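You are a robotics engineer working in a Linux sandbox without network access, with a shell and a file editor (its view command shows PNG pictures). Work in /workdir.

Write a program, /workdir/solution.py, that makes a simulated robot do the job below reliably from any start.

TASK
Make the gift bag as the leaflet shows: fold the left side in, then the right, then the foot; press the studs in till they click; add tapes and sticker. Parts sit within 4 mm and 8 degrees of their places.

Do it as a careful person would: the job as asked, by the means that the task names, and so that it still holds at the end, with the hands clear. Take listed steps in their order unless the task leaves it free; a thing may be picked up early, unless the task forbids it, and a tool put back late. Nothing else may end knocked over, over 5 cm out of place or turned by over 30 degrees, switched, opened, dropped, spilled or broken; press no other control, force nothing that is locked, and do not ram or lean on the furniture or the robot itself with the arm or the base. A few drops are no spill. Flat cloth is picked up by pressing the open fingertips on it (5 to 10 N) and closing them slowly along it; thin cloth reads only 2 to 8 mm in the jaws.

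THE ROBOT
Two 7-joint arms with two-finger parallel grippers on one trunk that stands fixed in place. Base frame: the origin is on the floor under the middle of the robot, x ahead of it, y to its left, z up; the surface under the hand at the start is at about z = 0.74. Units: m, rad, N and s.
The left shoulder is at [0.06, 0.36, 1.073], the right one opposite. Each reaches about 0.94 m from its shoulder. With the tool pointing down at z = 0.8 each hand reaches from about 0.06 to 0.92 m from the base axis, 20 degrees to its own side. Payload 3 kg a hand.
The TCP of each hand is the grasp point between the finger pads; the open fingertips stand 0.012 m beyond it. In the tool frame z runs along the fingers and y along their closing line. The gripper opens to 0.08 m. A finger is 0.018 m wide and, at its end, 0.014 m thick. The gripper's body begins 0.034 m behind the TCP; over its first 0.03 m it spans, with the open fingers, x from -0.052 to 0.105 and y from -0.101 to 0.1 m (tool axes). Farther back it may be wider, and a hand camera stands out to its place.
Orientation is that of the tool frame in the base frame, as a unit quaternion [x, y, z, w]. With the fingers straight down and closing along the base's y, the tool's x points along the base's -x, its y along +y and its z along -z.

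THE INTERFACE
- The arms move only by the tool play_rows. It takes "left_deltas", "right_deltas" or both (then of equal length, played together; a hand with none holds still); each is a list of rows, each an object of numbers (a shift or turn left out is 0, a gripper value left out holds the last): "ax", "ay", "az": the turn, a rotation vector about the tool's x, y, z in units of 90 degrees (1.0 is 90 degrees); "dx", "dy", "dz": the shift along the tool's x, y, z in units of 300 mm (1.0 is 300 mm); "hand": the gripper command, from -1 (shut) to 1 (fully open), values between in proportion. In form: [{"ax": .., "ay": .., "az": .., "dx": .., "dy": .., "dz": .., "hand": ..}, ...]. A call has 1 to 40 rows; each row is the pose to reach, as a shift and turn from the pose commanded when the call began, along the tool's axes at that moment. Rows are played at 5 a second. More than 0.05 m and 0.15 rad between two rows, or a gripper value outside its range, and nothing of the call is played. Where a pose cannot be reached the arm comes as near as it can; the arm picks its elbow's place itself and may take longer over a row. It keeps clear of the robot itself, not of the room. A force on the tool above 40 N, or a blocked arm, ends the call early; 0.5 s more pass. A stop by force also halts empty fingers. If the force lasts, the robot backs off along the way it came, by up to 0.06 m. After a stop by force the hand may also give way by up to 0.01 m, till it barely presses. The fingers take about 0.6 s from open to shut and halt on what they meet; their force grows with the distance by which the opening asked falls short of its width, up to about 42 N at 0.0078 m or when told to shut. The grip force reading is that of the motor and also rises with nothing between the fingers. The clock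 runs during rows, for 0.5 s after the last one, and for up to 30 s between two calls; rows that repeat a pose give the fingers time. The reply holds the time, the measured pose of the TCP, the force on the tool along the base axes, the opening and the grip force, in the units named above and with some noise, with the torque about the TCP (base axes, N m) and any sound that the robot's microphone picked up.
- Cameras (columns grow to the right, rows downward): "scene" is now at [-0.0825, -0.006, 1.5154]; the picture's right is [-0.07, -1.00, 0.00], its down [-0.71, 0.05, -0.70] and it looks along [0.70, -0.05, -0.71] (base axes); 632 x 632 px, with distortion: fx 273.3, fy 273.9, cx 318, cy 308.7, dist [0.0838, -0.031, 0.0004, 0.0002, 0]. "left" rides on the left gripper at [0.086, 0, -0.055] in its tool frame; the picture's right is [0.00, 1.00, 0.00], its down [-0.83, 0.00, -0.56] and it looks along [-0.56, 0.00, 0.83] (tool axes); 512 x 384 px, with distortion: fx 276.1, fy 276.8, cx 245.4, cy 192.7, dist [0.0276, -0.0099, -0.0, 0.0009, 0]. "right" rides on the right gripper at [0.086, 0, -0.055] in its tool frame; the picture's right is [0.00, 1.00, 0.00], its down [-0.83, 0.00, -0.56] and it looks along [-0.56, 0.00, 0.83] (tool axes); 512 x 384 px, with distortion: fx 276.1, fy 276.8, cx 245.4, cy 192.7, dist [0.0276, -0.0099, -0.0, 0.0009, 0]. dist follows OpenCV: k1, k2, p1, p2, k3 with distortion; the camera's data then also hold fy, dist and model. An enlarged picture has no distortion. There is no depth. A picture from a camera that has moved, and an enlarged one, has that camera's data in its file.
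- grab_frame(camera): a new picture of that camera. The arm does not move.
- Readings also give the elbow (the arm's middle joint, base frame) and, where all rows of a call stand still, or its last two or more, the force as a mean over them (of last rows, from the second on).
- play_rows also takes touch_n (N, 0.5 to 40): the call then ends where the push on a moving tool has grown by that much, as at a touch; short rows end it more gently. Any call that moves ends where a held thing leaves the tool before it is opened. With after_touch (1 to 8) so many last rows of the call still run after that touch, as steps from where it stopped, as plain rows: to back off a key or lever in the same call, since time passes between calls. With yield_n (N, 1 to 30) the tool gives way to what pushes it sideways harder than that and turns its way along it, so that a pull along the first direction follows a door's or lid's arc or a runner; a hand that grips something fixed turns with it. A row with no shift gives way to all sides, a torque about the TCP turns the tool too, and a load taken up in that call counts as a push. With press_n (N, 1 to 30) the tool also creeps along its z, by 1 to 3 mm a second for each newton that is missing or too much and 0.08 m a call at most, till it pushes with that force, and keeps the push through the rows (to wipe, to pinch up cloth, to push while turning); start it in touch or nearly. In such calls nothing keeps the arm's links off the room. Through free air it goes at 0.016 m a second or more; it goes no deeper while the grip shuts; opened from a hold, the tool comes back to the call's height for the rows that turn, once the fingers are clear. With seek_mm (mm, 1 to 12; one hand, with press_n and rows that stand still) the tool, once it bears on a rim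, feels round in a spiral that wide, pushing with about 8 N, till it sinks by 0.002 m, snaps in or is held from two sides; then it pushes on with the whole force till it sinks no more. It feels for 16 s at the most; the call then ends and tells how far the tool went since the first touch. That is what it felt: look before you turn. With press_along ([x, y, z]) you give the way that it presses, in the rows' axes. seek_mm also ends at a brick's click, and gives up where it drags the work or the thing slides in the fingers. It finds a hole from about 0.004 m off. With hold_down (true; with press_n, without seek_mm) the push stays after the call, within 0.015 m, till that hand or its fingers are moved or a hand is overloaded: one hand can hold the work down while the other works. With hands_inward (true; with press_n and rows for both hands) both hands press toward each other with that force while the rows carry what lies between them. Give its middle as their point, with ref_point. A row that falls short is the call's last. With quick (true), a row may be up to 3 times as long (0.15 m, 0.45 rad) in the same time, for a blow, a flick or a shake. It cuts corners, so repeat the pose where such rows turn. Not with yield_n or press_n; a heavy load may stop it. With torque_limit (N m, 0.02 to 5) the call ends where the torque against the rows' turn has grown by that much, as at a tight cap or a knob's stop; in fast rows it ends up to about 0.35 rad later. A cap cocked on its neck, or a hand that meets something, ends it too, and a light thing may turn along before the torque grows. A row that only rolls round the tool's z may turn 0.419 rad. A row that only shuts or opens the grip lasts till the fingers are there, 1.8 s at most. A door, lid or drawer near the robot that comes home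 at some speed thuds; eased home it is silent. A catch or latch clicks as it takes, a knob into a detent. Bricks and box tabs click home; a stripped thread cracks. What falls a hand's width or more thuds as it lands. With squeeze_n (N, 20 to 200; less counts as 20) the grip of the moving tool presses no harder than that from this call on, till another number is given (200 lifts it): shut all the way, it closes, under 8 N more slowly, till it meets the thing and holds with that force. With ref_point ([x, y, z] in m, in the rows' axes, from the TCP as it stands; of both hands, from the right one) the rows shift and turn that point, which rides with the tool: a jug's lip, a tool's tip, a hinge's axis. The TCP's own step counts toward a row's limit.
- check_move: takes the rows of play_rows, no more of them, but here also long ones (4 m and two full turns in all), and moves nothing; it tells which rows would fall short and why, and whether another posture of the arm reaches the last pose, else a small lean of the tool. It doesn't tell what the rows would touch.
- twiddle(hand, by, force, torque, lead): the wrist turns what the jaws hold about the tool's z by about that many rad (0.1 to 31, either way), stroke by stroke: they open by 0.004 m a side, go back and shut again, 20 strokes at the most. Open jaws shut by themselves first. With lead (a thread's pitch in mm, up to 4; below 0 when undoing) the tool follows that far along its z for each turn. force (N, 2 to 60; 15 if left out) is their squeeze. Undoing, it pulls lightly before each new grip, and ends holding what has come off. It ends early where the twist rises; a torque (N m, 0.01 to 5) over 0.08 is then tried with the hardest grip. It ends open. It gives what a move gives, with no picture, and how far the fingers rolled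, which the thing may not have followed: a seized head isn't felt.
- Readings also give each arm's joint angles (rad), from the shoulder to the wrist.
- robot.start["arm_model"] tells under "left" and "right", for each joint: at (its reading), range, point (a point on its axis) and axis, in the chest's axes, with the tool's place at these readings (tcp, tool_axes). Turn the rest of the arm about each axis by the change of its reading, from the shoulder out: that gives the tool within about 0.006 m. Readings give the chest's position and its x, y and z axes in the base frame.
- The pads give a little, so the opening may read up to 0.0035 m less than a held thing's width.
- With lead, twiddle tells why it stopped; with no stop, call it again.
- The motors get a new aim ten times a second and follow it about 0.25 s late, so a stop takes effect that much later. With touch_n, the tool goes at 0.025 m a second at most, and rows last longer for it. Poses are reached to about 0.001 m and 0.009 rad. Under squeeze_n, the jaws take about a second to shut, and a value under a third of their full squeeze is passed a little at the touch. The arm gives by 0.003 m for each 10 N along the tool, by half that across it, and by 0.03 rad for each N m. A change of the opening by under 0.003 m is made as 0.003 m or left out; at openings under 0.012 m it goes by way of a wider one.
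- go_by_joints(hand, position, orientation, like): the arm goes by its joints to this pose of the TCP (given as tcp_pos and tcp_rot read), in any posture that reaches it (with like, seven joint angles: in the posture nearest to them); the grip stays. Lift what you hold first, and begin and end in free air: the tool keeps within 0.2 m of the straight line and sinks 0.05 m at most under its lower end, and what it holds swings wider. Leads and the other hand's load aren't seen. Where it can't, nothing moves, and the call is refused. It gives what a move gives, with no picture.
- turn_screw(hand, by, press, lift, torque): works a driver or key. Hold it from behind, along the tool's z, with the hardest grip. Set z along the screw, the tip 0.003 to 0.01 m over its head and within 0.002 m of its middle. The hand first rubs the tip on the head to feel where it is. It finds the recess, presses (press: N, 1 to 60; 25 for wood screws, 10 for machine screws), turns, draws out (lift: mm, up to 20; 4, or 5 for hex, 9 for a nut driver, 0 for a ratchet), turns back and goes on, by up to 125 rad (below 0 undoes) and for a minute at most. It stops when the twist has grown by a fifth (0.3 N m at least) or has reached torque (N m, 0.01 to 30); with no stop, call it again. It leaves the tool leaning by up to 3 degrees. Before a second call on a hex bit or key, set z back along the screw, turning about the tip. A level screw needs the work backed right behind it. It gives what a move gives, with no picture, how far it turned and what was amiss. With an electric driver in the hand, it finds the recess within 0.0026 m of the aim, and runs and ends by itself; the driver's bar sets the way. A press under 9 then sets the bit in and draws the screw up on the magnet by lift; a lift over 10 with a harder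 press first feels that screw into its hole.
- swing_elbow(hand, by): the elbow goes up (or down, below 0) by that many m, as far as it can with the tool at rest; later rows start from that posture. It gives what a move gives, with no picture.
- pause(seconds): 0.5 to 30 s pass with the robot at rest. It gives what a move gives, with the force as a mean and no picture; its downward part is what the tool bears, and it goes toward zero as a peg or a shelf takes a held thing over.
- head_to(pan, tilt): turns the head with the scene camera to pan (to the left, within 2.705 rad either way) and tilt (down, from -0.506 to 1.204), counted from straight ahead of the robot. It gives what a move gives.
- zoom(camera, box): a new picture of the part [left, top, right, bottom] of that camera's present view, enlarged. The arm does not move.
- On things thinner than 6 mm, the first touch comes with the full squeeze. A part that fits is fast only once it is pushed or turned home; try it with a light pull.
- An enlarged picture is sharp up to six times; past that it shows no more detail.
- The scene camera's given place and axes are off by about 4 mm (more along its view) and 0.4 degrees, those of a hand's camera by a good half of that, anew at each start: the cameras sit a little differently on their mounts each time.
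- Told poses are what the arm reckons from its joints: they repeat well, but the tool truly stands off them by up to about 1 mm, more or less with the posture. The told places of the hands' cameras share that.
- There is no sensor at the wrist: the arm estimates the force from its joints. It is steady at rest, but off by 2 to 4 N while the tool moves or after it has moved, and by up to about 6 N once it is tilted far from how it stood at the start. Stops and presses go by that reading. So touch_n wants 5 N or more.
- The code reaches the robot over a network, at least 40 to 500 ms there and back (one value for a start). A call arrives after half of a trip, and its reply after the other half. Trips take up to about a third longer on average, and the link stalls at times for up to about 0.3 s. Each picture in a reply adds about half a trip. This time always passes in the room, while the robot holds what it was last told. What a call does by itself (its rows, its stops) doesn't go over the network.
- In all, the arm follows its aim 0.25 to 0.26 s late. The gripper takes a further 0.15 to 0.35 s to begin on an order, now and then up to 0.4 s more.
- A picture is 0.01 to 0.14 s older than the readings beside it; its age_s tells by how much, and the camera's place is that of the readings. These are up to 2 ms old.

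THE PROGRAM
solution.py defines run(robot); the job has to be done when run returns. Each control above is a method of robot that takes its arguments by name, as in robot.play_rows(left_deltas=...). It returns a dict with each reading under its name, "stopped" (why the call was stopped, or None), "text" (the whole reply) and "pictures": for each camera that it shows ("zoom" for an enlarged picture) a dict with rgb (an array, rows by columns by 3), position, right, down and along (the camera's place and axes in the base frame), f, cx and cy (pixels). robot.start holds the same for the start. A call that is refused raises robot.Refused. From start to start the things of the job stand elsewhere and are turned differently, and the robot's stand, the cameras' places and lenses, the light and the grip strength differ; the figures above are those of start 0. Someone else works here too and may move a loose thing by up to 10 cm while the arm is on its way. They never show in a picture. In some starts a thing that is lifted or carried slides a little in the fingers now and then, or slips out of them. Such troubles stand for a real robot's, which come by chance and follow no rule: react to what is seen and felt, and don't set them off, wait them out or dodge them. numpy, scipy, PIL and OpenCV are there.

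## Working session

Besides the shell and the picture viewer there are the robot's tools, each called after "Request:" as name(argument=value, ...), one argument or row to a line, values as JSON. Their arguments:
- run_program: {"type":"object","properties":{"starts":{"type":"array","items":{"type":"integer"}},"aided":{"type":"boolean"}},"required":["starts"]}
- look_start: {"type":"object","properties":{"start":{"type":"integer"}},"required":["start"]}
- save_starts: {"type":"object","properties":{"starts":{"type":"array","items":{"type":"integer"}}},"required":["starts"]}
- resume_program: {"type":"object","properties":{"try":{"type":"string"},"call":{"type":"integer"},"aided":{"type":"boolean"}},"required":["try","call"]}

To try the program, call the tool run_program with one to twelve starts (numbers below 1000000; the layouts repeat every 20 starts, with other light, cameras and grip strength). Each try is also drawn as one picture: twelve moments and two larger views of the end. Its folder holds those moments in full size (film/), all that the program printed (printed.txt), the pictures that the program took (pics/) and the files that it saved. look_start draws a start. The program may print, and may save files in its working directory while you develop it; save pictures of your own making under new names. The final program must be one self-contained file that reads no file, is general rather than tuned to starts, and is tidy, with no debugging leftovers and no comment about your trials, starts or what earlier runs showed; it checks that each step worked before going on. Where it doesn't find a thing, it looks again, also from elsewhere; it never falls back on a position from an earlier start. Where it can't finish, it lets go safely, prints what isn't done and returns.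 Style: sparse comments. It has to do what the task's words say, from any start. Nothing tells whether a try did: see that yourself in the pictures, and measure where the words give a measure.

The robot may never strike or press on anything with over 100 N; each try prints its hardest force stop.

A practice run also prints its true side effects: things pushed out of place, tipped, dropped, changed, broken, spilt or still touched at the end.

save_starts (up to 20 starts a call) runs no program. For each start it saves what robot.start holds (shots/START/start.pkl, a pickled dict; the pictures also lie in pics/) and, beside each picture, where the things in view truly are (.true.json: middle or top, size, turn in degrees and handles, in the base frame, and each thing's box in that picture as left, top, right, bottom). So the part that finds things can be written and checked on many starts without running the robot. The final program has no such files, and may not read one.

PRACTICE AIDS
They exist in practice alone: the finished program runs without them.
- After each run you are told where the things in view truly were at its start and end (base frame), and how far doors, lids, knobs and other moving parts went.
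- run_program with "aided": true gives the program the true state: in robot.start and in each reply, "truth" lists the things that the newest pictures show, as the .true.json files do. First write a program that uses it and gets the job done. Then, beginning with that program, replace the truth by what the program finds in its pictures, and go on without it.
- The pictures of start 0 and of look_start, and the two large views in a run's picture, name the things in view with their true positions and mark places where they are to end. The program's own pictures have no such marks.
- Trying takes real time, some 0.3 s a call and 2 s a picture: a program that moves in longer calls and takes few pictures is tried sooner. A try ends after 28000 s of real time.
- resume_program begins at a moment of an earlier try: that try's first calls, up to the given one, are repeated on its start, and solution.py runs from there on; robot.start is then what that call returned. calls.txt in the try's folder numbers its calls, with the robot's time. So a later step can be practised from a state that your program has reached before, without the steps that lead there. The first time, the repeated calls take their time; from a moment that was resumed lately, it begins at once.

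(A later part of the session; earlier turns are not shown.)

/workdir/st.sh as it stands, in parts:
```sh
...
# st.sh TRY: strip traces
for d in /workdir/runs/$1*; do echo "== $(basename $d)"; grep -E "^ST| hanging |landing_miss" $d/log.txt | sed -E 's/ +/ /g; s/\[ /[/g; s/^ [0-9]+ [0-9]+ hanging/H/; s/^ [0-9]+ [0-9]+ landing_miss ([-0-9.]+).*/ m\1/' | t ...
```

Request:
run_program(
  starts=[160,161,162,163,164,165,166,167,168,169,170,171],
  aided=true,
)

```text
start 160: the program ran to its end; ended at 812 s after 465 calls; force stops 0; side effects: none; picture: runs/126_start160/film.png
truly, at the start (base frame, m): printed sheet middle [0.708, 0.084, 0.74], turned -99.0 degrees; white tape strip middle [0.639, -0.302, 0.785], turned -66.0 degrees; white tape strip middle [0.694, -0.278, 0.785], turned -66.0 degrees; purple sticker middle [0.753, -0.25, 0.786], turned -66.0 degrees; gold press stud middle [0.689, 0.266, 0.747], turned 38.0 degrees; gold press stud middle [0.815, 0.303, 0.747], turned 67.0 degrees; gold press stud middle [0.645, 0.16, 0.748], turned -151.0 degrees; printed sheet right flap middle [0.69, -0.038, 0.756], turned to 19.7 degrees (shut 180.0, open 0.0); stud holder middle [0.718, 0.34, 0.748], turned -90.0 degrees; tape strip holder middle [0.707, -0.294, 0.762], turned -66.0 degrees; printed sheet left flap middle [0.728, 0.206, 0.756], turned to 19.7 degrees (shut 180.0, open 0.0); printed sheet foot flap middle [0.581, 0.104, 0.751], turned to 32.0 degrees (shut 180.0, open 0.0)
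truly, at the end (base frame, m): printed sheet middle [0.664, 0.003, 0.74], turned -95.0 degrees; white tape strip middle [0.63, 0.006, 0.744], turned -94.0 degrees; white tape strip middle [0.744, -0.004, 0.744], turned -95.0 degrees; purple sticker middle [0.687, 0.001, 0.744], turned -95.0 degrees; gold press stud middle [0.576, 0.01, 0.749], turned 33.0 degrees; gold press stud middle [0.571, -0.044, 0.749], turned -151.0 degrees; gold press stud middle [0.58, 0.065, 0.749], turned 136.0 degrees; bagged purple dress middle [0.304, -0.764, 0.845], turned 90.0 degrees
truly, parts that move: printed sheet right flap turns from 180 (shut) to 0 (open) degrees: 19.7 at the start, 19.2 to 180.3 on the way, 179.7 at the end; printed sheet left flap turns from 180 (shut) to 0 (open) degrees: 19.7 at the start, 19.6 to 180.3 on the way, 179.6 at the end; printed sheet foot flap turns from 180 (shut) to 0 (open) degrees: 32 at the start, 32 to 180.3 on the way, 179.6 at the end
setting stud 2: the stud doesn't click
The gift bag is made.

start 161: the program ran to its end; ended at 640 s after 380 calls; force stops 0; side effects: none; picture: runs/126_start161/film.png
truly, at the start (base frame, m): printed sheet middle [0.478, -0.086, 0.74], turned -92.0 degrees; white tape strip middle [0.453, -0.358, 0.785], turned -90.0 degrees; white tape strip middle [0.513, -0.357, 0.785], turned -90.0 degrees; purple sticker middle [0.578, -0.355, 0.786], turned -90.0 degrees; gold press stud middle [0.383, 0.183, 0.747], turned -115.0 degrees; gold press stud middle [0.465, -0.026, 0.748], turned 18.0 degrees; gold press stud middle [0.351, 0.065, 0.747], turned -162.0 degrees; tape strip holder middle [0.518, -0.377, 0.762], turned -90.0 degrees; printed sheet right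 flap middle [0.475, -0.21, 0.756], turned to 19.7 degrees (shut 180.0, open 0.0); stud holder middle [0.468, 0.19, 0.748], turned -90.0 degrees; leaflet middle [0.723, -0.071, 0.873], turned -90.0 degrees; printed sheet left flap middle [0.484, 0.037, 0.756], turned to 19.7 degrees (shut 180.0, open 0.0); printed sheet foot flap middle [0.35, -0.082, 0.751], turned to 32.0 degrees (shut 180.0, open 0.0)
truly, at the end (base frame, m): printed sheet middle [0.484, -0.001, 0.74], turned -92.0 degrees; white tape strip middle [0.448, 0.0, 0.744], turned -92.0 degrees; white tape strip middle [0.563, -0.002, 0.744], turned -92.0 degrees; purple sticker middle [0.507, -0.001, 0.744], turned -92.0 degrees; gold press stud middle [0.395, 0.002, 0.749], turned -117.0 degrees; gold press stud middle [0.394, -0.053, 0.749], turned -37.0 degrees; gold press stud middle [0.397, 0.057, 0.749], turned -164.0 degrees; tape strip holder middle [0.518, -0.377, 0.762], turned -90.0 degrees
truly, parts that move: printed sheet right flap turns from 180 (shut) to 0 (open) degrees: 19.7 at the start, 19.7 to 180.3 on the way, 179.7 at the end; printed sheet left flap turns from 180 (shut) to 0 (open) degrees: 19.7 at the start, 19 to 180.3 on the way, 179.6 at the end; printed sheet foot flap turns from 180 (shut) to 0 (open) degrees: 32 at the start, 32 to 180.3 on the way, 179.6 at the end
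The gift bag is made.

start 162: the program ran to its end; ended at 587 s after 360 calls; force stops 0; side effects: none; picture: runs/126_start162/film.png
truly, at the start (base frame, m): printed sheet middle [0.427, -0.11, 0.74], turned -109.0 degrees; white tape strip middle [0.34, -0.448, 0.785], turned -74.0 degrees; white tape strip middle [0.398, -0.432, 0.785], turned -74.0 degrees; purple sticker middle [0.46, -0.412, 0.786], turned -74.0 degrees; gold press stud middle [0.521, -0.063, 0.748], turned -70.0 degrees; tape strip holder middle [0.408, -0.449, 0.762], turned -74.0 degrees; leaflet middle [0.685, -0.097, 0.873], turned -92.0 degrees; printed sheet right flap middle [0.388, -0.227, 0.756], turned to 19.5 degrees (shut 180.0, open 0.0); printed sheet left flap middle [0.468, 0.007, 0.756], turned to 19.5 degrees (shut 180.0, open 0.0); stud holder middle [0.418, 0.19, 0.748], turned -90.0 degrees; printed sheet foot flap middle [0.306, -0.068, 0.751], turned to 32.0 degrees (shut 180.0, open 0.0)
truly, at the end (base frame, m): printed sheet middle [0.45, -0.049, 0.74], turned -91.0 degrees; white tape strip middle [0.415, -0.047, 0.744], turned -92.0 degrees; white tape strip middle [0.53, -0.049, 0.744], turned -91.0 degrees; purple sticker middle [0.473, -0.047, 0.744], turned -91.0 degrees; gold press stud middle [0.361, -0.046, 0.749], turned -62.0 degrees; gold press stud middle [0.362, 0.009, 0.749], turned 29.0 degrees; gold press stud middle [0.359, -0.101, 0.749], turned 64.0 degrees; tape strip holder middle [0.408, -0.449, 0.762], turned -74.0 degrees; box lid middle [0.58, 0.82, 0.897], turned -90.0 degrees
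truly, parts that move: printed sheet right flap turns from 180 (shut) to 0 (open) degrees: 19.5 at the start, 17.8 to 180.3 on the way, 179.7 at the end; printed sheet left flap turns from 180 (shut) to 0 (open) degrees: 19.5 at the start, 12.4 to 180.3 on the way, 179.6 at the end; printed sheet foot flap turns from 180 (shut) to 0 (open) degrees: 32 at the start, 32 to 180.3 on the way, 179.6 at the end
The gift bag is made.

start 163: the program ran to its end; ended at 703 s after 406 calls; force stops 1, the hardest at 40 N; side effects: none; picture: runs/126_start163/film.png
truly, at the start (base frame, m): printed sheet middle [0.49, 0.015, 0.74], turned -109.0 degrees; white tape strip middle [0.368, -0.167, 0.785], turned -102.0 degrees; white tape strip middle [0.426, -0.18, 0.785], turned -102.0 degrees; purple sticker middle [0.49, -0.191, 0.786], turned -102.0 degrees; gold press stud middle [0.315, 0.262, 0.747], turned 33.0 degrees; gold press stud middle [0.36, 0.357, 0.747], turned 167.0 degrees; gold press stud middle [0.327, 0.165, 0.747], turned 81.0 degrees; printed sheet right flap middle [0.45, -0.102, 0.756], turned to 19.7 degrees (shut 180.0, open 0.0); tape strip holder middle [0.427, -0.2, 0.762], turned -102.0 degrees; leaflet middle [0.736, 0.011, 0.873], turned -90.0 degrees; stud holder middle [0.468, 0.29, 0.748], turned -90.0 degrees; printed sheet foot flap middle [0.369, 0.058, 0.751], turned to 32.0 degrees (shut 180.0, open 0.0); printed sheet left flap middle [0.532, 0.131, 0.756], turned to 19.7 degrees (shut 180.0, open 0.0)
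truly, at the end (base frame, m): printed sheet middle [0.502, 0.097, 0.74], turned -90.0 degrees; white tape strip middle [0.469, 0.099, 0.744], turned -89.0 degrees; white tape strip middle [0.584, 0.097, 0.744], turned -90.0 degrees; purple sticker middle [0.527, 0.097, 0.744], turned -90.0 degrees; gold press stud middle [0.413, 0.096, 0.749], turned 32.0 degrees; gold press stud middle [0.413, 0.041, 0.749], turned 171.0 degrees; gold press stud middle [0.413, 0.151, 0.749], turned 80.0 degrees; stud holder middle [0.468, 0.29, 0.748], turned -90.0 degrees; tape strip holder middle [0.427, -0.2, 0.762], turned -102.0 degrees
truly, parts that move: printed sheet right flap turns from 180 (shut) to 0 (open) degrees: 19.7 at the start, 19.6 to 180.3 on the way, 179.7 at the end; printed sheet foot flap turns from 180 (shut) to 0 (open) degrees: 32 at the start, 32 to 180.3 on the way, 179.6 at the end; printed sheet left flap turns from 180 (shut) to 0 (open) degrees: 19.7 at the start, 18.1 to 180.3 on the way, 179.6 at the end
folding the left side: stopped in row 1 (left hand): the force on the tool passed its limit at 40 N (the readings are from after the stop); the commanded pose is now the measured one
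folding the left side: the stud isn't to be seen there
laying the first tape: stopped in row 10 (right hand): the arm was blocked (forearm on something outside); the commanded pose is now the measured one
laying the first tape: go_by_joints was refused: it found no way there; nothing moved
The gift bag is made.

start 164: the program ran to its end; ended at 1365 s after 765 calls; force stops 0; side effects: none; picture: runs/126_start164/film.png
truly, at the start (base frame, m): printed sheet middle [0.562, 0.043, 0.74], turned -88.0 degrees; white tape strip middle [0.464, -0.299, 0.785], turned -120.0 degrees; white tape strip middle [0.516, -0.329, 0.785], turned -120.0 degrees; purple sticker middle [0.573, -0.36, 0.786], turned -120.0 degrees; gold press stud middle [0.484, 0.315, 0.747], turned 121.0 degrees; gold press stud middle [0.643, 0.352, 0.747], turned 152.0 degrees; gold press stud middle [0.661, 0.234, 0.747], turned -44.0 degrees; printed sheet right flap middle [0.569, -0.081, 0.756], turned to 19.7 degrees (shut 180.0, open 0.0); tape strip holder middle [0.51, -0.349, 0.762], turned -120.0 degrees; leaflet middle [0.826, -0.001, 0.873], turned -90.0 degrees; stud holder middle [0.568, 0.29, 0.748], turned -90.0 degrees; printed sheet left flap middle [0.559, 0.166, 0.756], turned to 19.7 degrees (shut 180.0, open 0.0); printed sheet foot flap middle [0.435, 0.038, 0.751], turned to 32.0 degrees (shut 180.0, open 0.0)
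truly, at the end (base frame, m): printed sheet middle [0.563, 0.049, 0.74], turned -87.0 degrees; white tape strip middle [0.464, -0.299, 0.785], turned -120.0 degrees; white tape strip middle [0.516, -0.329, 0.785], turned -120.0 degrees; purple sticker middle [0.573, -0.36, 0.786], turned -120.0 degrees; gold press stud middle [0.474, 0.045, 0.749], turned 155.0 degrees; gold press stud middle [0.471, 0.1, 0.749], turned -62.0 degrees; tape strip holder middle [0.51, -0.349, 0.762], turned -120.0 degrees; stud holder middle [0.568, 0.29, 0.748], turned -90.0 degrees
truly, parts that move: printed sheet right flap turns from 180 (shut) to 0 (open) degrees: 19.7 at the start, 19.7 to 180.3 on the way, 179.7 at the end; printed sheet left flap turns from 180 (shut) to 0 (open) degrees: 19.7 at the start, 19.7 to 180.3 on the way, 179.6 at the end; printed sheet foot flap turns from 180 (shut) to 0 (open) degrees: 32 at the start, 32 to 180.3 on the way, 179.6 at the end
folding the left side: stopped in row 10 (left hand): the held thing left the tool; the commanded pose is now the measured one
folding the right side: the flap springs back
folding the right side: the flap springs back
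setting stud 1: stopped in row 8 (left hand): the held thing left the tool; the commanded pose is now the measured one
setting stud 3: no loose stud is to be seen
setting stud 3: no loose stud is to be seen
setting stud 3: no loose stud is to be seen
setting stud 3: no loose stud is to be seen
setting stud 3: no loose stud is to be seen
setting stud 3: no loose stud is to be seen
Not done: setting stud 3; laying the first tape; smoothing the first tape; laying the second tape; smoothing the second tape; laying the sticker; smoothing the sticker; leaving the bag on the table

start 165: the program ran to its end; ended at 626 s after 349 calls; force stops 0; side effects: none; picture: runs/126_start165/film.png
truly, at the start (base frame, m): printed sheet middle [0.414, 0.028, 0.74], turned -110.0 degrees; white tape strip middle [0.368, -0.285, 0.785], turned -121.0 degrees; white tape strip middle [0.42, -0.316, 0.785], turned -121.0 degrees; purple sticker middle [0.477, -0.348, 0.786], turned -121.0 degrees; gold press stud middle [0.486, 0.223, 0.747], turned -7.0 degrees; gold press stud middle [0.314, 0.187, 0.747], turned -20.0 degrees; gold press stud middle [0.348, 0.225, 0.747], turned 177.0 degrees; leaflet middle [0.681, 0.124, 0.873], turned -92.0 degrees; stud holder middle [0.418, 0.29, 0.748], turned -90.0 degrees; printed sheet left flap middle [0.458, 0.143, 0.756], turned to 19.7 degrees (shut 180.0, open 0.0); tape strip holder middle [0.414, -0.336, 0.762], turned -121.0 degrees; printed sheet right flap middle [0.373, -0.089, 0.756], turned to 19.7 degrees (shut 180.0, open 0.0); printed sheet foot flap middle [0.294, 0.072, 0.751], turned to 32.0 degrees (shut 180.0, open 0.0)
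truly, at the end (base frame, m): printed sheet middle [0.445, 0.07, 0.74], turned -88.0 degrees; white tape strip middle [0.523, 0.074, 0.744], turned -87.0 degrees; white tape strip middle [0.408, 0.069, 0.744], turned -87.0 degrees; purple sticker middle [0.467, 0.072, 0.744], turned -88.0 degrees; gold press stud middle [0.354, 0.121, 0.749], turned -4.0 degrees; gold press stud middle [0.359, 0.011, 0.749], turned -17.0 degrees; gold press stud middle [0.356, 0.066, 0.749], turned 180.0 degrees; tape strip holder middle [0.414, -0.336, 0.762], turned -121.0 degrees; stud holder middle [0.418, 0.29, 0.748], turned -90.0 degrees
truly, parts that move: printed sheet left flap turns from 180 (shut) to 0 (open) degrees: 19.7 at the start, 19.7 to 180.3 on the way, 179.6 at the end; printed sheet right flap turns from 180 (shut) to 0 (open) degrees: 19.7 at the start, 18.7 to 180.3 on the way, 179.7 at the end; printed sheet foot flap turns from 180 (shut) to 0 (open) degrees: 32 at the start, 32 to 180.3 on the way, 179.6 at the end
The gift bag is made.

start 166: the program ran to its end; ended at 607 s after 377 calls; force stops 1, the hardest at 50 N; side effects: none; picture: runs/126_start166/film.png
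truly, at the start (base frame, m): printed sheet middle [0.457, -0.036, 0.74], turned -64.0 degrees; white tape strip middle [0.488, -0.333, 0.785], turned -124.0 degrees; white tape strip middle [0.538, -0.367, 0.785], turned -124.0 degrees; purple sticker middle [0.592, -0.402, 0.786], turned -124.0 degrees; gold press stud middle [0.417, 0.187, 0.747], turned -106.0 degrees; gold press stud middle [0.593, 0.283, 0.747], turned -99.0 degrees; gold press stud middle [0.425, -0.043, 0.748], turned -37.0 degrees; printed sheet left flap middle [0.404, 0.075, 0.756], turned to 19.7 degrees (shut 180.0, open 0.0); stud holder middle [0.468, 0.24, 0.748], turned -90.0 degrees; leaflet middle [0.73, -0.039, 0.873], turned -89.0 degrees; tape strip holder middle [0.531, -0.386, 0.762], turned -124.0 degrees; printed sheet right flap middle [0.512, -0.147, 0.756], turned to 19.7 degrees (shut 180.0, open 0.0); printed sheet foot flap middle [0.342, -0.092, 0.751], turned to 32.0 degrees (shut 180.0, open 0.0)
truly, at the end (base frame, m): printed sheet middle [0.492, 0.037, 0.74], turned -90.0 degrees; white tape strip middle [0.458, 0.038, 0.744], turned -90.0 degrees; white tape strip middle [0.572, 0.038, 0.744], turned -90.0 degrees; purple sticker middle [0.515, 0.039, 0.744], turned -90.0 degrees; gold press stud middle [0.403, 0.093, 0.749], turned -19.0 degrees; gold press stud middle [0.403, -0.017, 0.749], turned -98.0 degrees; gold press stud middle [0.403, 0.038, 0.749], turned -38.0 degrees; tape strip holder middle [0.531, -0.386, 0.762], turned -124.0 degrees; stud holder middle [0.468, 0.24, 0.748], turned -90.0 degrees
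truly, parts that move: printed sheet left flap turns from 180 (shut) to 0 (open) degrees: 19.7 at the start, 17.9 to 180.3 on the way, 179.6 at the end; printed sheet right flap turns from 180 (shut) to 0 (open) degrees: 19.7 at the start, 19.7 to 180.3 on the way, 179.7 at the end; printed sheet foot flap turns from 180 (shut) to 0 (open) degrees: 32 at the start, 32 to 180.3 on the way, 179.6 at the end
The gift bag is made.

start 167: the program ran to its end; ended at 606 s after 362 calls; force stops 1, the hardest at 40 N; side effects: none; picture: runs/126_start167/film.png
truly, at the start (base frame, m): printed sheet middle [0.399, 0.01, 0.74], turned -73.0 degrees; white tape strip middle [0.407, -0.236, 0.785], turned -95.0 degrees; white tape strip middle [0.467, -0.241, 0.785], turned -95.0 degrees; purple sticker middle [0.532, -0.244, 0.786], turned -95.0 degrees; gold press stud middle [0.427, 0.245, 0.747], turned 158.0 degrees; gold press stud middle [0.448, 0.069, 0.748], turned -63.0 degrees; gold press stud middle [0.475, 0.347, 0.747], turned -107.0 degrees; stud holder middle [0.418, 0.29, 0.748], turned -90.0 degrees; printed sheet left flap middle [0.365, 0.129, 0.756], turned to 19.7 degrees (shut 180.0, open 0.0); printed sheet right flap middle [0.437, -0.108, 0.756], turned to 19.7 degrees (shut 180.0, open 0.0); printed sheet foot flap middle [0.277, -0.027, 0.751], turned to 32.0 degrees (shut 180.0, open 0.0); leaflet middle [0.682, 0.01, 0.873], turned -90.0 degrees; tape strip holder middle [0.47, -0.261, 0.762], turned -95.0 degrees
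truly, at the end (base frame, m): printed sheet middle [0.414, 0.063, 0.74], turned -89.0 degrees; white tape strip middle [0.493, 0.066, 0.744], turned -89.0 degrees; white tape strip middle [0.379, 0.063, 0.744], turned -89.0 degrees; purple sticker middle [0.436, 0.063, 0.744], turned -89.0 degrees; gold press stud middle [0.325, 0.062, 0.749], turned -134.0 degrees; gold press stud middle [0.324, 0.117, 0.749], turned -64.0 degrees; gold press stud middle [0.326, 0.007, 0.749], turned -101.0 degrees; stud holder middle [0.418, 0.29, 0.748], turned -90.0 degrees; tape strip holder middle [0.47, -0.261, 0.762], turned -95.0 degrees
truly, parts that move: printed sheet left flap turns from 180 (shut) to 0 (open) degrees: 19.7 at the start, 18.9 to 180.3 on the way, 179.6 at the end; printed sheet right flap turns from 180 (shut) to 0 (open) degrees: 19.7 at the start, 19.7 to 180.3 on the way, 179.7 at the end; printed sheet foot flap turns from 180 (shut) to 0 (open) degrees: 32 at the start, 32 to 180.3 on the way, 179.6 at the end
folding the left side: stopped in row 1 (left hand): the force on the tool passed its limit at 40 N (the readings are from after the stop); the commanded pose is now the measured one
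The gift bag is made.

start 168: the program ran to its end; ended at 877 s after 498 calls; force stops 0; side effects: none; picture: runs/126_start168/film.png
truly, at the start (base frame, m): printed sheet middle [0.715, 0.027, 0.74], turned 85.0 degrees; white tape strip middle [0.631, -0.319, 0.785], turned -129.0 degrees; white tape strip middle [0.678, -0.357, 0.785], turned -129.0 degrees; purple sticker middle [0.73, -0.396, 0.786], turned -129.0 degrees; gold press stud middle [0.767, 0.328, 0.747], turned -34.0 degrees; gold press stud middle [0.831, 0.284, 0.747], turned 145.0 degrees; gold press stud middle [0.837, 0.244, 0.747], turned 92.0 degrees; printed sheet left flap middle [0.703, -0.096, 0.756], turned to 19.5 degrees (shut 180.0, open 0.0); tape strip holder middle [0.669, -0.376, 0.762], turned -129.0 degrees; stud holder middle [0.718, 0.24, 0.748], turned -90.0 degrees; printed sheet right flap middle [0.725, 0.15, 0.756], turned to 19.5 degrees (shut 180.0, open 0.0); printed sheet foot flap middle [0.843, 0.016, 0.751], turned to 32.0 degrees (shut 180.0, open 0.0)
truly, at the end (base frame, m): printed sheet middle [0.657, -0.009, 0.74], turned -90.0 degrees; white tape strip middle [0.623, -0.01, 0.744], turned -90.0 degrees; white tape strip middle [0.739, -0.008, 0.744], turned -90.0 degrees; purple sticker middle [0.681, -0.01, 0.744], turned -89.0 degrees; gold press stud middle [0.568, 0.045, 0.749], turned -34.0 degrees; gold press stud middle [0.569, -0.065, 0.749], turned 146.0 degrees; gold press stud middle [0.568, -0.01, 0.749], turned 85.0 degrees; tape strip holder middle [0.669, -0.376, 0.762], turned -129.0 degrees
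truly, parts that move: printed sheet left flap turns from 180 (shut) to 0 (open) degrees: 19.5 at the start, 18.1 to 180.3 on the way, 179.6 at the end; printed sheet right flap turns from 180 (shut) to 0 (open) degrees: 19.5 at the start, 18.1 to 180.3 on the way, 179.7 at the end; printed sheet foot flap turns from 180 (shut) to 0 (open) degrees: 32 at the start, 32 to 180.3 on the way, 179.6 at the end
The gift bag is made.

start 169: the program ran to its end; ended at 659 s after 356 calls; force stops 0; side effects: none; picture: runs/126_start169/film.png
truly, at the start (base frame, m): printed sheet middle [0.415, -0.027, 0.74], turned -89.0 degrees; white tape strip middle [0.445, -0.32, 0.785], turned -104.0 degrees; white tape strip middle [0.504, -0.334, 0.785], turned -104.0 degrees; purple sticker middle [0.567, -0.347, 0.786], turned -104.0 degrees; gold press stud middle [0.459, -0.019, 0.748], turned -160.0 degrees; gold press stud middle [0.46, 0.029, 0.748], turned -147.0 degrees; gold press stud middle [0.331, 0.319, 0.747], turned 147.0 degrees; printed sheet left flap middle [0.414, 0.097, 0.756], turned to 19.7 degrees (shut 180.0, open 0.0); leaflet middle [0.678, 0.041, 0.873], turned -86.0 degrees; tape strip holder middle [0.504, -0.355, 0.762], turned -104.0 degrees; stud holder middle [0.418, 0.29, 0.748], turned -90.0 degrees; printed sheet right flap middle [0.419, -0.151, 0.756], turned to 19.7 degrees (shut 180.0, open 0.0); printed sheet foot flap middle [0.287, -0.029, 0.751], turned to 32.0 degrees (shut 180.0, open 0.0)
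truly, at the end (base frame, m): printed sheet middle [0.417, 0.023, 0.74], turned -87.0 degrees; white tape strip middle [0.498, 0.029, 0.744], turned -87.0 degrees; white tape strip middle [0.383, 0.022, 0.744], turned -87.0 degrees; purple sticker middle [0.441, 0.025, 0.744], turned -88.0 degrees; gold press stud middle [0.331, -0.037, 0.749], turned -153.0 degrees; gold press stud middle [0.325, 0.073, 0.749], turned -147.0 degrees; gold press stud middle [0.328, 0.018, 0.749], turned 151.0 degrees; tape strip holder middle [0.504, -0.354, 0.762], turned -104.0 degrees; stud holder middle [0.418, 0.29, 0.748], turned -90.0 degrees
truly, parts that move: printed sheet left flap turns from 180 (shut) to 0 (open) degrees: 19.7 at the start, 19.7 to 180.3 on the way, 179.6 at the end; printed sheet right flap turns from 180 (shut) to 0 (open) degrees: 19.7 at the start, 19.7 to 180.3 on the way, 179.7 at the end; printed sheet foot flap turns from 180 (shut) to 0 (open) degrees: 32 at the start, 32 to 180.3 on the way, 179.6 at the end
The gift bag is made.

start 170: the program ran to its end; ended at 616 s after 332 calls; force stops 0; side effects: none; picture: runs/126_start170/film.png
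truly, at the start (base frame, m): printed sheet middle [0.393, 0.0, 0.74], turned -97.0 degrees; white tape strip middle [0.37, -0.305, 0.785], turned -98.0 degrees; white tape strip middle [0.43, -0.313, 0.785], turned -98.0 degrees; purple sticker middle [0.494, -0.32, 0.786], turned -98.0 degrees; gold press stud middle [0.249, 0.082, 0.747], turned -14.0 degrees; gold press stud middle [0.483, 0.331, 0.747], turned 76.0 degrees; gold press stud middle [0.387, 0.356, 0.747], turned -164.0 degrees; leaflet middle [0.681, 0.042, 0.873], turned -91.0 degrees; stud holder middle [0.418, 0.29, 0.748], turned -90.0 degrees; printed sheet left flap middle [0.409, 0.123, 0.756], turned to 19.7 degrees (shut 180.0, open 0.0); printed sheet right flap middle [0.38, -0.123, 0.756], turned to 19.7 degrees (shut 180.0, open 0.0); tape strip holder middle [0.432, -0.334, 0.762], turned -98.0 degrees
truly, at the end (base frame, m): printed sheet middle [0.416, 0.044, 0.74], turned -97.0 degrees; white tape strip middle [0.381, 0.048, 0.744], turned -97.0 degrees; white tape strip middle [0.495, 0.034, 0.744], turned -97.0 degrees; purple sticker middle [0.438, 0.042, 0.744], turned -97.0 degrees; gold press stud middle [0.321, 0.0, 0.749], turned -13.0 degrees; gold press stud middle [0.334, 0.109, 0.749], turned 0.0 degrees; gold press stud middle [0.327, 0.054, 0.749], turned -171.0 degrees; tape strip holder middle [0.432, -0.334, 0.762], turned -98.0 degrees; stud holder middle [0.418, 0.29, 0.748], turned -90.0 degrees
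truly, parts that move: printed sheet left flap turns from 180 (shut) to 0 (open) degrees: 19.7 at the start, 19.7 to 180.3 on the way, 179.6 at the end; printed sheet right flap turns from 180 (shut) to 0 (open) degrees: 19.7 at the start, 19.7 to 180.3 on the way, 179.7 at the end; printed sheet foot flap turns from 180 (shut) to 0 (open) degrees: 32 at the start, 32 to 180.3 on the way, 179.6 at the end
The gift bag is made.

start 171: the program ran to its end; ended at 539 s after 353 calls; force stops 0; side effects: none; picture: runs/126_start171/film.png
truly, at the start (base frame, m): printed sheet middle [0.466, -0.095, 0.74], turned -102.0 degrees; white tape strip middle [0.346, -0.388, 0.785], turned -84.0 degrees; white tape strip middle [0.405, -0.382, 0.785], turned -84.0 degrees; purple sticker middle [0.47, -0.373, 0.786], turned -84.0 degrees; gold press stud middle [0.594, 0.294, 0.747], turned 116.0 degrees; gold press stud middle [0.583, 0.213, 0.747], turned 18.0 degrees; gold press stud middle [0.345, 0.103, 0.747], turned 116.0 degrees; stud holder middle [0.468, 0.24, 0.748], turned -90.0 degrees; leaflet middle [0.72, 0.022, 0.873], turned -90.0 degrees; printed sheet left flap middle [0.492, 0.025, 0.756], turned to 19.5 degrees (shut 180.0, open 0.0); printed sheet right flap middle [0.442, -0.217, 0.756], turned to 19.5 degrees (shut 180.0, open 0.0); tape strip holder middle [0.412, -0.401, 0.762], turned -84.0 degrees; printed sheet foot flap middle [0.341, -0.069, 0.751], turned to 32.0 degrees (shut 180.0, open 0.0)
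truly, at the end (base frame, m): printed sheet middle [0.494, -0.03, 0.74], turned -91.0 degrees; white tape strip middle [0.574, -0.03, 0.744], turned -91.0 degrees; white tape strip middle [0.459, -0.029, 0.744], turned -90.0 degrees; purple sticker middle [0.519, -0.03, 0.744], turned -91.0 degrees; gold press stud middle [0.405, -0.085, 0.749], turned 115.0 degrees; gold press stud middle [0.406, 0.025, 0.749], turned 32.0 degrees; gold press stud middle [0.405, -0.03, 0.749], turned 115.0 degrees; tape strip holder middle [0.412, -0.401, 0.762], turned -84.0 degrees; stud holder middle [0.468, 0.24, 0.748], turned -90.0 degrees
truly, parts that move: printed sheet left flap turns from 180 (shut) to 0 (open) degrees: 19.5 at the start, 19.5 to 180.3 on the way, 179.6 at the end; printed sheet right flap turns from 180 (shut) to 0 (open) degrees: 19.5 at the start, 19.1 to 180.3 on the way, 179.7 at the end; printed sheet foot flap turns from 180 (shut) to 0 (open) degrees: 32 at the start, 32 to 180.3 on the way, 179.6 at the end
The gift bag is made.
```

```bash
cd /workdir; for s in 163 166 167; do echo == $s; grep -B7 -A4 -E "!.*(passed its limit|blocked)" runs/126_start$s/log.txt | sed -E 's/ +/ /g' | cut -c1-200; done
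```

```text
== 163
 20 35 free_shift [-60. 40. 0.] cost 0.072 room -0.018
 20 35 free_shift [-40. -10. 0.] cost 0.282 room -0.018
 20 35 free_shift [-60. 40. 0.] cost 0.113 room -0.018
 24 48 examine at [326.8 165.3 749.1] tilt 0 az 0 err [-0.2 0.3 0.1] true tilt 0
 24 48 grasp_plan yaw 0 pitch 0 at [0. 0. 4.5] room 0.0250
 30 56 pick left w 0.0128
 31 61 carry [ 0.3 0.6 -0.6]
 ! 34 [] stopped in row 1 (left hand): the force on the tool passed its limit at 40 N (the readings are from after the stop); the commanded pose is now the measured one
 34 64 >recover 
 37 68 survey S(0.489 0.015 -110) err [-0.6 0.3 0.1] -0.6 ang [20. 20. 32.] true ['', '', ''] studs [[360, 357], [315, 262], [420, 360]] fix 3
 38 68 survey S(0.489 0.015 -110) err [-0.7 0.1 0.1] -0.6 ang [20. 20. 32.] true ['', '', ''] studs [[360, 357], [315, 262], [420, 359]] fix 3
 38 68 free_shift [-60. 40. 0.] cost 0.072 room -0.018
--
 278 462 >attempt laying the first tape
 281 468 survey S(0.502 0.095 -91) err [ 1.6 -0.2 0.2] -0.2 ang [180. 180. 180.] true ['', '', ''] studs [] fix 3
 281 468 find_strip [ 368. -168. 785.1] -103
 281 468 free_shift [0. 0. 0.] cost 0.000 room 0.029
 289 486 peel w 0.0000
 289 486 free_shift [0. 0. 0.] cost 0.000 room 0.029
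 291 488 refit S(0.500 0.095 -91) err [ 0.4 -0.4 0.3] -0.2 ang [180. 180. 180.] true ['179.6', '179.7', '179.6']
 ! 292 [] stopped in row 10 (right hand): the arm was blocked (forearm on something outside); the commanded pose is now the measured one
 292 493 >recover 
 293 495 >recover 
 294 495 survey S(0.502 0.095 -91) err [ 1.8 -0. 0.3] -0.2 ang [180. 180. 180.] true ['', '', ''] studs [] fix 3
 294 495 free_shift [0. 0. 0.] cost 0.000 room 0.029
== 166
 207 328 grasp_plan yaw 0 pitch 0 at [0. 0. 4.5] room 0.0247
 213 337 pick left w 0.0123
 214 341 carry [-1.4 -0.1 0.2]
 216 341 refit S(0.495 0.018 -89) err [ 3.4 -2.5 0. ] 0.2 ang [178. 178. 180.] true ['179.6', '179.7', '179.6']
IN [ 3 1 12]/1 7N -> [ 1 1 12]/30 -2N
 222 347 refit S(0.499 0.016 -87) err [3.1 0.5 0. ] 0.3 ang [178. 178. 180.] true ['179.6', '179.7', '179.6']
 223 348 >push_home 
 ! 226 ['heard: snap'] stopped in row 1 (left hand): the force on the tool passed its limit at 50 N (the readings are from after the stop); the commanded pose is now the measured one
 227 354 push_home True
 228 356 >attempt setting stud 3
 228 356 free_shift [0. 0. 0.] cost 0.000 room 0.026
 232 362 examine at [592.7 282.9 749. ] tilt 0 az 0 err [-0.3 -0.1 -0. ] true tilt 0
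== 167
 22 34 survey S(0.399 0.011 -73) err [-0.4 0.5 0.1] -0.0 ang [20. 20. 33.] true ['', '', ''] studs [[426, 244], [474, 344], [449, 68]] fix 3
 22 34 free_shift [0. 0. 0.] cost 0.000 room 0.040
 22 34 free_shift [-20. 70. 0.] cost 0.140 room 0.007
 26 44 examine at [448.8 68.6 750.2] tilt 0 az 0 err [ 0.8 -0.4 0.2] true tilt 0
 26 44 grasp_plan yaw 0 pitch 0 at [0. 0. 4.5] room 0.0210
 32 53 pick left w 0.0126
 33 59 carry [0.5 0.2 0.3]
 ! 36 [] stopped in row 1 (left hand): the force on the tool passed its limit at 40 N (the readings are from after the stop); the commanded pose is now the measured one
 36 62 >recover 
 39 66 survey S(0.399 0.010 -73) err [-0.3 0.4 0.1] -0.0 ang [20. 20. 33.] true ['', '', ''] studs [[398, 359], [427, 244], [474, 344]] fix 3
 40 66 survey S(0.399 0.010 -73) err [-0.3 0.4 0.1] -0.0 ang [20. 20. 33.] true ['', '', ''] studs [[398, 359], [426, 243], [474, 344]] fix 3
 40 66 free_shift [0. 0. 0.] cost 0.000 room 0.035
```

```bash
cd /workdir && cat src/50_table.py src/60_fold.py
```

```text
# ---------------------------------------------------------------- keeping track of the table

GAZES = ((0.0, 0.9), (0.0, 0.75), (0.25, 0.9), (-0.25, 0.9))


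class Workplace:
    """Knows where things lie, looks at them, and moves the hands among them."""

    def __init__(self, robot):
        self.rig = Rig(robot)
        self.left, self.right = self.rig.arms
        self.table_z, self.table, self.overview = TABLE_Z, None, None
        self.sheet, self.fixtures, self.studs = None, {}, []
        self.unsure_flap, self.filled, self.carrying = None, [], set()

    def fixed(self):
        """Points on the fixtures, on the strips' free ends and on the wall behind the table."""
        boxes = list(self.fixtures.values())
        if "tape holder" in self.fixtures:
            boxes.append(Box(self.fixtures["tape holder"].pose, (-0.052, -0.08, RACK_TOP), (0.052, 0.08, RACK_TOP)))
        back = self.table[:, 0].max() + 0.01
        wall = Box(Pose(Z * self.table_z, np.eye(3)), (back, -0.7, 0.0), (back, 0.7, 0.45))
        return np.vstack([box.points(0.012) for box in boxes] + [wall.points(0.04)])

    def obstacles(self, but=None):
        studs = [Stud(place).points() for place in self.studs if but is None or apart(place, but) > 0.012]
        return np.vstack([self.fixed()] + studs)

    def bag_boxes(self, sheet):
        frame = Pose(sheet.centre, np.c_[sheet.u, sheet.v, Z])
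        heads = [Box(frame, (u - 0.007, v - 0.007, 0), (u + 0.007, v + 0.007, 0.015)) for u, v in self.filled]
        return sheet.boxes() + heads

    def everything(self):
        if self.sheet is None:
            return NO_POINTS
        return np.vstack([self.obstacles(), surface(self.bag_boxes(self.sheet))])

    def travel(self, arm, goal, width=None, low=0.07):
        """Takes one hand to a pose while the other rests."""
        other = self.left if arm is self.right else self.right
        self.park([other])
        self.rig.travel({arm: goal}, self.everything(), self.table_z + low, {arm: width})

    def park(self, arms):
        goals = {arm: arm.rest for arm in arms if np.linalg.norm(arm.aim.at - arm.rest.at) > 0.005}
        try:
            if goals:
                self.rig.travel(goals, self.everything(), self.table_z + (0.1 if self.sheet else 0.36), {})
        except OutOfReach:
            # A cramped arm gets home by its joints, if it is high enough for that.
            if min(arm.aim.at[2] for arm in goals) < self.table_z + 0.09:
                raise
        for arm in goals:
            arm.settle()

    def picture(self, camera, around=None, margin=0.0):
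        """A view in which all that lies farther than a margin beyond the table is hidden."""
        view = self.rig.picture(camera, around)
        rows, columns = np.indices(view.hidden.shape)[:, ::4, ::4]
        ground = view.meet(view.rays(np.dstack([columns, rows]).astype(float)), self.table_z)
        beyond = (depth_in(self.table, ground) < -margin).reshape(rows.shape).astype(np.uint8)
        view.hidden |= cv2.resize(beyond, view.hidden.shape[::-1], interpolation=cv2.INTER_NEAREST) > 0
        return view

    def survey(self):
        """Parks the hands and maps the table with the head's camera; the head turns if something is missing."""
        self.park(self.rig.arms)
        for gaze in GAZES:
            self.rig.turn_head(gaze)
            view = self.overview = self.rig.picture("scene", WORK_AREA)
            if self.locate_table(view) and self.locate_sheet(view) and self.locate_fixtures(view):
                break
        else:
            raise Trouble("the sheet or the tape holder isn't to be seen")
        self.studs = []
        self.note_studs(view, 0.3)
        if len(self.studs) + len(self.filled) < len(STUD_PLACES):
            corners = grid(self.sheet.centre[0] + np.array([-0.15, 0.15]), (-0.2, 0.48), [self.table_z])
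            self.note_studs(self.picture("scene", corners), 0.15)

    def locate_table(self, view):
        table = find_table(view, self.table_z)
        if table is not None:
            self.table = table
            view.hidden |= ~view.cover([table], 1)
        return table is not None

    def locate_fixtures(self, view):
        unseen = view.hidden
        view.hidden = unseen | view.cover(self.sheet.faces(), 2)
        for name in FIXTURES:
            box = find_fixture(view, name, self.table_z, self.fixtures.get(name))
            if box:
                self.fixtures[name] = box
                view.hidden |= view.cover([box.points()], 1)
        view.hidden = unseen
        return "tape holder" in self.fixtures

    def locate_sheet(self, view):
        flap = self.unsure_flap
        if self.sheet is None:
            middle = np.r_[WORK_AREA.mean(0)[:2], self.table_z + 0.001]
            searches = [([Sheet([*middle, yaw, *OPEN_ANGLES]) for yaw in (-np.pi / 2, np.pi / 2)], 0.5, np.pi / 2)]
        else:
            states = [self.sheet]
            if flap is not None:
                states = [self.sheet.bent(flap, angle) for angle in (OPEN_ANGLES[flap], 1.8, 2.55, 3.05)]
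            searches = [(states, 0.13, 0.56), (states, 0.45, 1.2)]
        for guesses, span, swing in searches:
            sheet, share = find_sheet(view, guesses, span, swing)
            if flap is not None:
                sheet, share = fit_sheet([view], read_angle(view, sheet, flap))
            if share > 0.4:
                self.sheet = sheet
                return True
        return False

    def note_studs(self, view, least):
        """Adds the loose studs that a view shows."""
        printed = [box for name, box in self.fixtures.items() if name != "tape holder"]
        for place, patch in gold_patches(view, self.table_z + 0.009, least):
            # An empty socket glints like a small stud.
            sockets = STUD_PLACES if stud_share(view, place, patch) < 0.35 else self.filled
            known = self.studs + [self.sheet.at(u, v) for u, v in sockets]
            if (depth_in(self.table, place) > 0 and all(apart(place, spot) > 0.015 for spot in known)
                    and not any(box.blocks(view.eye.at, place[None], -0.002 * (box.low[1] < 0))[0] for box in printed)):
                self.studs.append(place)

    def viewpoint(self, arm, target, distance, yaw, taken=()):
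        """A free pose near that yaw from which the hand's camera has the target in its middle, or None."""
        cloud = self.everything()
        for change, pitch, factor in sorted(product((0, -0.25, 0.25, -0.5, 0.5), (0, -0.2, 0.2, -0.4), (1.0, 1.2)),
                                            key=lambda option: abs(option[0]) + abs(option[1]) + option[2]):
            pose = placing(CAMERA.world(Z * distance * factor), pointing(yaw + change, pitch), target)
            if (arm.slack(pose) > 0.02 and arm.can_turn(pose) and clearance(hand_boxes(pose, WIDE), cloud) > 0.02
                    and all(abs(wrap(yaw + change - other)) > 0.6 for other in taken)):
                return pose
        return None

    def viewpoints(self, arm, target, distance, yaws, width=None):
        """Takes a hand in turn to each side of a target that it can get to."""
        taken = []
        for yaw in yaws:
            pose = self.viewpoint(arm, target, distance, yaw, taken)
            if pose is not None:
                self.travel(arm, pose, width)
                taken.append(arm.yaw(pose))
                yield pose

    def looks(self, arm, *arguments, **options):
        return (self.picture(arm.side) for _ in self.viewpoints(arm, *arguments, **options))

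    def calibrate(self):
        """Finds how the three cameras sit and how high the table is, by looking at the sheet from all sides."""
        self.survey()
        sheet = self.sheet
        views = [self.picture("scene", np.vstack(sheet.faces()) + 0.2 * (np.vstack(sheet.faces()) - sheet.centre))]
        for arm in self.rig.arms:
            views += self.looks(arm, sheet.centre, 0.3, arm.sign * np.array([-1.2, 0.0, 1.2]), width=WIDE)
        mounts, sheet, shares = fit_mounts(views, sheet)
        if len(mounts) < 3 or min(shares) < 0.45:
            raise Trouble("the views of the sheet don't agree")
        self.rig.mounts, self.sheet, self.table_z = mounts, sheet, sheet.centre[2] - 0.001

    def sheet_in(self, views, reaches):
        """The sheet as close views show it against the bare table, or None."""
        for view in views:
            view.hidden |= view.cover([box.points(0.04) for box in self.fixtures.values()], 6)
        sheet, share = fit_sheet(views, self.sheet, reaches)
        return sheet if share > 0.45 else None

    def refit(self, views):
        sheet = self.sheet_in(views, (0.012, 0.005, 0.0025))
        if sheet is None:
            raise Trouble("the sheet isn't where it was")
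        self.sheet = sheet

    def sheet_in_place(self, arm):
        seen = self.sheet_in([self.picture(arm.side)], (0.005, 0.0025))
        return seen is not None and apart(seen.centre, self.sheet.centre) < 0.006

    def confirm_sheet(self, arm):
        if not self.sheet_in_place(arm):
            raise Trouble("the sheet has moved")

    def free_shift(self, cloud, sheets, hands, supports, clutter=NO_POINTS):
        """The shortest shift of the sheet that leaves room for a step. Gives it, its cost, and the room as things are.

        The step takes the sheet through `sheets` and the arms through `hands` (arm, pose, width).
        The `supports` have to stay on the table, and the sheet also clear of the `clutter`.
        """
        crowd = np.vstack([cloud, clutter])
        own, swept = self.bag_boxes(self.sheet), [box for sheet in sheets for box in self.bag_boxes(sheet)]
        tools = [box for _, pose, width in hands for box in hand_boxes(pose, width)]

        def room(shift, floor):
            reach = [arm.slack(pose + shift) for arm, pose, _ in hands]
            margin = min(reach + [depth_in(self.table, supports + shift).min() - 0.01])
            for boxes, points in ((swept, crowd - shift), (tools, cloud - shift)):
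                for box in boxes:
                    if margin < floor:
                        return margin
                    margin = min(margin, box.gap(points))
            return margin

        best, least = np.zeros(3), np.inf
        snug = min(clearance(own, cloud), 0.004) - 0.001
        for shift in sorted(grid(range(-20, 21), range(-30, 31), [0]) / 100, key=np.linalg.norm):
            length = np.linalg.norm(shift)
            if length > least:
                break
            cost = length + 12 * max(0.022 - room(shift, 0.022 - (least - length) / 12), 0.0)
            if cost < least and all(clearance(own, cloud - shift * part) >= snug for part in (0.15, 0.3, 0.5, 0.75)):
                best, least = shift, cost
        return best, least, room(np.zeros(3), -1.0)

    def drag(self, shift):
        """Slides the sheet along the table under shut fingertips."""
        layers = 0.0013 * np.sum(self.sheet.angles > 2.0)
        touch = placing(Z * TIP, pointing(), self.sheet.at(0, -0.005, layers))
        arm = max((arm for arm in self.rig.arms if arm not in self.carrying),
                  key=lambda arm: min(arm.slack(touch), arm.slack(touch + shift)))
        self.travel(arm, touch + Z * 0.09, 0.0)
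        self.refit([self.picture(arm.side)])
        arm.press(touch, 15.0)
        arm.move(arm.aim + shift * 1.08, step=0.005)
        arm.lift()
        self.sheet = self.sheet.moved(self.sheet.centre + shift, self.sheet.yaw)
        self.survey()


# ---------------------------------------------------------------- folding

HOLD_WIDTH, LEAN = 0.05, rad(35)
LOW_EDGE, HIGH_EDGE = (-0.009, 0, TIP), (0.009, 0, TIP)
# The fingertip's way round a fold line: degrees and distance.
SIDE_SWEEP = ((8, 0.105), (10, 0.082), (25, 0.078), (45, 0.075), (70, 0.065), (90, 0.055), (110, 0.045), (130, 0.035),
              (145, 0.03))
FOOT_SWEEP = ((13, 0.055), (20, 0.036), (40, 0.034), (70, 0.032), (90, 0.03), (110, 0.028), (130, 0.025), (145, 0.024))
# Where the other hand holds, where the fingers cross the fold line, their opening, and how far inside it they crease.
Fold = namedtuple("Fold", "hold along width inset sweep")
FOLDS = (Fold((0.06, 0.02, 0.0), (0.0, -0.03), 0.05, 0.004, SIDE_SWEEP),
         Fold((-0.055, -0.03, 0.001), (0.0, 0.02), 0.05, 0.0035, SIDE_SWEEP),
         Fold((0.01, 0.02, 0.002), (-0.02, 0.0), 0.03, 0.0037, FOOT_SWEEP))
FOLDED = rad([160, 160, 154])


class Folder(Tidier):
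    """Turns the sheet to face the robot and folds its flaps."""

    def turn_plan(self, corner, angle):
        """Pushing a side flap's edge near a corner swings the sheet round a point on its far side."""
        sheet = self.sheet
        pivot = sheet.centre - 0.115 * unit(sheet.at(0.145 * corner[0], HALF_V * corner[1]) - sheet.centre)
        start = sheet.at(0.145 * corner[0], (HALF_V + 0.012) * corner[1], 0.008)

        def swung(point, by):
            return pivot + turn(Z * by) @ (point - pivot)

        angles = np.linspace(-0.05 * np.sign(angle), angle, 2 + int(abs(angle) / 0.12))
        fingers = [placing(Z * TIP, pointing(), swung(start, by)) for by in angles]
        sheets = [sheet.moved(swung(sheet.centre, by), sheet.yaw + by) for by in np.linspace(0, angle, 4)]
        arm = max(self.rig.arms, key=lambda arm: min(map(arm.slack, fingers)))
        supports = np.vstack([rings(state.centre, 0.04) for state in sheets])
        return sheets, [(arm, pose, 0.0) for pose in fingers], supports

    def square_up(self):
        """Turns the open sheet till its foot faces the robot."""
        for _ in range(14):
            error = wrap(-np.pi / 2 - self.sheet.yaw)
            if abs(error) < rad(8):
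                return
            angle = np.clip(error, -0.62, 0.62)
            corner = min(((side, -side * np.sign(angle)) for side in (-1, 1)),
                         key=lambda corner: self.free_shift(self.fixed(), *self.turn_plan(corner, angle))[1])
            self.make_room(lambda: self.turn_plan(corner, angle))
            sheets, hands, _ = self.turn_plan(corner, angle)
            arm, fingers = hands[0][0], [pose for _, pose, _ in hands]
            self.travel(arm, fingers[0] + Z * 0.1, 0.0)
            arm.move(fingers[0] + Z * 0.03)
            arm.move(*fingers, step=0.012)
            arm.move(fingers[-2], fingers[-2] + Z * 0.08, step=0.02)
            self.sheet = sheets[-1]
            self.survey()
        raise Trouble("the sheet won't turn")

    def fold_plan(self, flap):
        """The holding and the folding arm, the one's pose, and the other's poses up to the crease."""
        sheet, fold = self.sheet, FOLDS[flap]
        holder, folder = (self.left, self.right) if flap == RIGHT_FLAP else (self.right, self.left)
        hold = placing(LOW_EDGE, pointing(azimuth(-holder.sign * sheet.u), LEAN), sheet.at(*fold.hold))
        hinge, out = sheet.hinge(flap)
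        hinge = hinge + sheet.u * fold.along[0] + sheet.v * fold.along[1] + Z * 0.001
        axes = pointing(azimuth(out), LEAN)
        sweep = [placing(HIGH_EDGE, axes, hinge + distance * (out * np.cos(rad(angle)) + Z * np.sin(rad(angle))))
                 for angle, distance in fold.sweep]
        sweep += [placing(LOW_EDGE, axes, hinge - out * reach + Z * height)
                  for reach, height in ((0.01, 0.0055), (fold.inset, 0.0))]
        return holder, folder, hold, sweep

    def fold_needs(self, flap):
        holder, folder, hold, sweep = self.fold_plan(flap)
        hands = [(holder, hold, HOLD_WIDTH)] + [(folder, pose, FOLDS[flap].width) for pose in sweep[:2] + sweep[-1:]]
        return [self.sheet], hands, self.sheet.inner_corners(0.9)

    def fold(self, flap):
        """One hand holds the panel while the other sweeps the flap over and creases it."""
        self.make_room(lambda: self.fold_needs(flap))
        holder, folder, hold, sweep = self.fold_plan(flap)
        out = self.sheet.hinge(flap)[1]
        back = {holder: -holder.sign * self.sheet.u * 0.06 + Z * 0.11, folder: out * 0.01 + Z * 0.11}
        self.rig.travel({holder: hold + back[holder], folder: sweep[0] + back[folder]}, self.everything(),
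                        self.table_z + 0.13, {holder: HOLD_WIDTH, folder: FOLDS[flap].width})
        self.refit([self.picture(arm.side) for arm in (holder, folder)])
        _, _, hold, sweep = self.fold_plan(flap)
        holder.move(hold + Z * 0.02)
        holder.press(hold, 14.0)
        self.confirm_sheet(folder)
        self.unsure_flap = flap
        folder.move(sweep[0] + Z * 0.03)
        folder.move(*sweep[:-1], step=0.008)
        folder.press(sweep[-1], 25.0)
        self.rig.call("pause", seconds=1.0)
        self.sheet = self.sheet.bent(flap, rad(174))
        for arm, away in ((folder, out * 0.08), (holder, back[holder])):
            arm.move(arm.aim + Z * 0.02, step=0.01)
            arm.move(arm.aim + away * (1, 1, 0) + Z * 0.09)

    def is_folded(self, flap):
        """Looks at how a flap lies; at the foot, whose rise the head can't see, from the side."""
        self.survey()
        if flap == FOOT_FLAP and self.sheet.angles[flap] > 0.85:
            views = list(self.looks(self.left, self.sheet.at(0, -0.06), 0.26, (-0.9, 0.9), width=WIDE))
            self.sheet = self.sheet.bent(flap, rad(166))
            self.refit(views)
            angle = foot_angle(views, self.sheet) if len(views) == 2 else None
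            self.sheet = self.sheet.bent(flap, angle or rad(100))
        self.unsure_flap = None
        return self.sheet.angles[flap] > FOLDED[flap]

    def finish_flap(self, flap):
        for _ in range(3):
            if self.is_folded(flap):
                return
            if flap == LEFT_FLAP and self.sheet.angles[flap] < 1.0:
                self.square_up()
            self.fold(flap)
        if not self.is_folded(flap):
            raise Trouble("the flap springs back")
```

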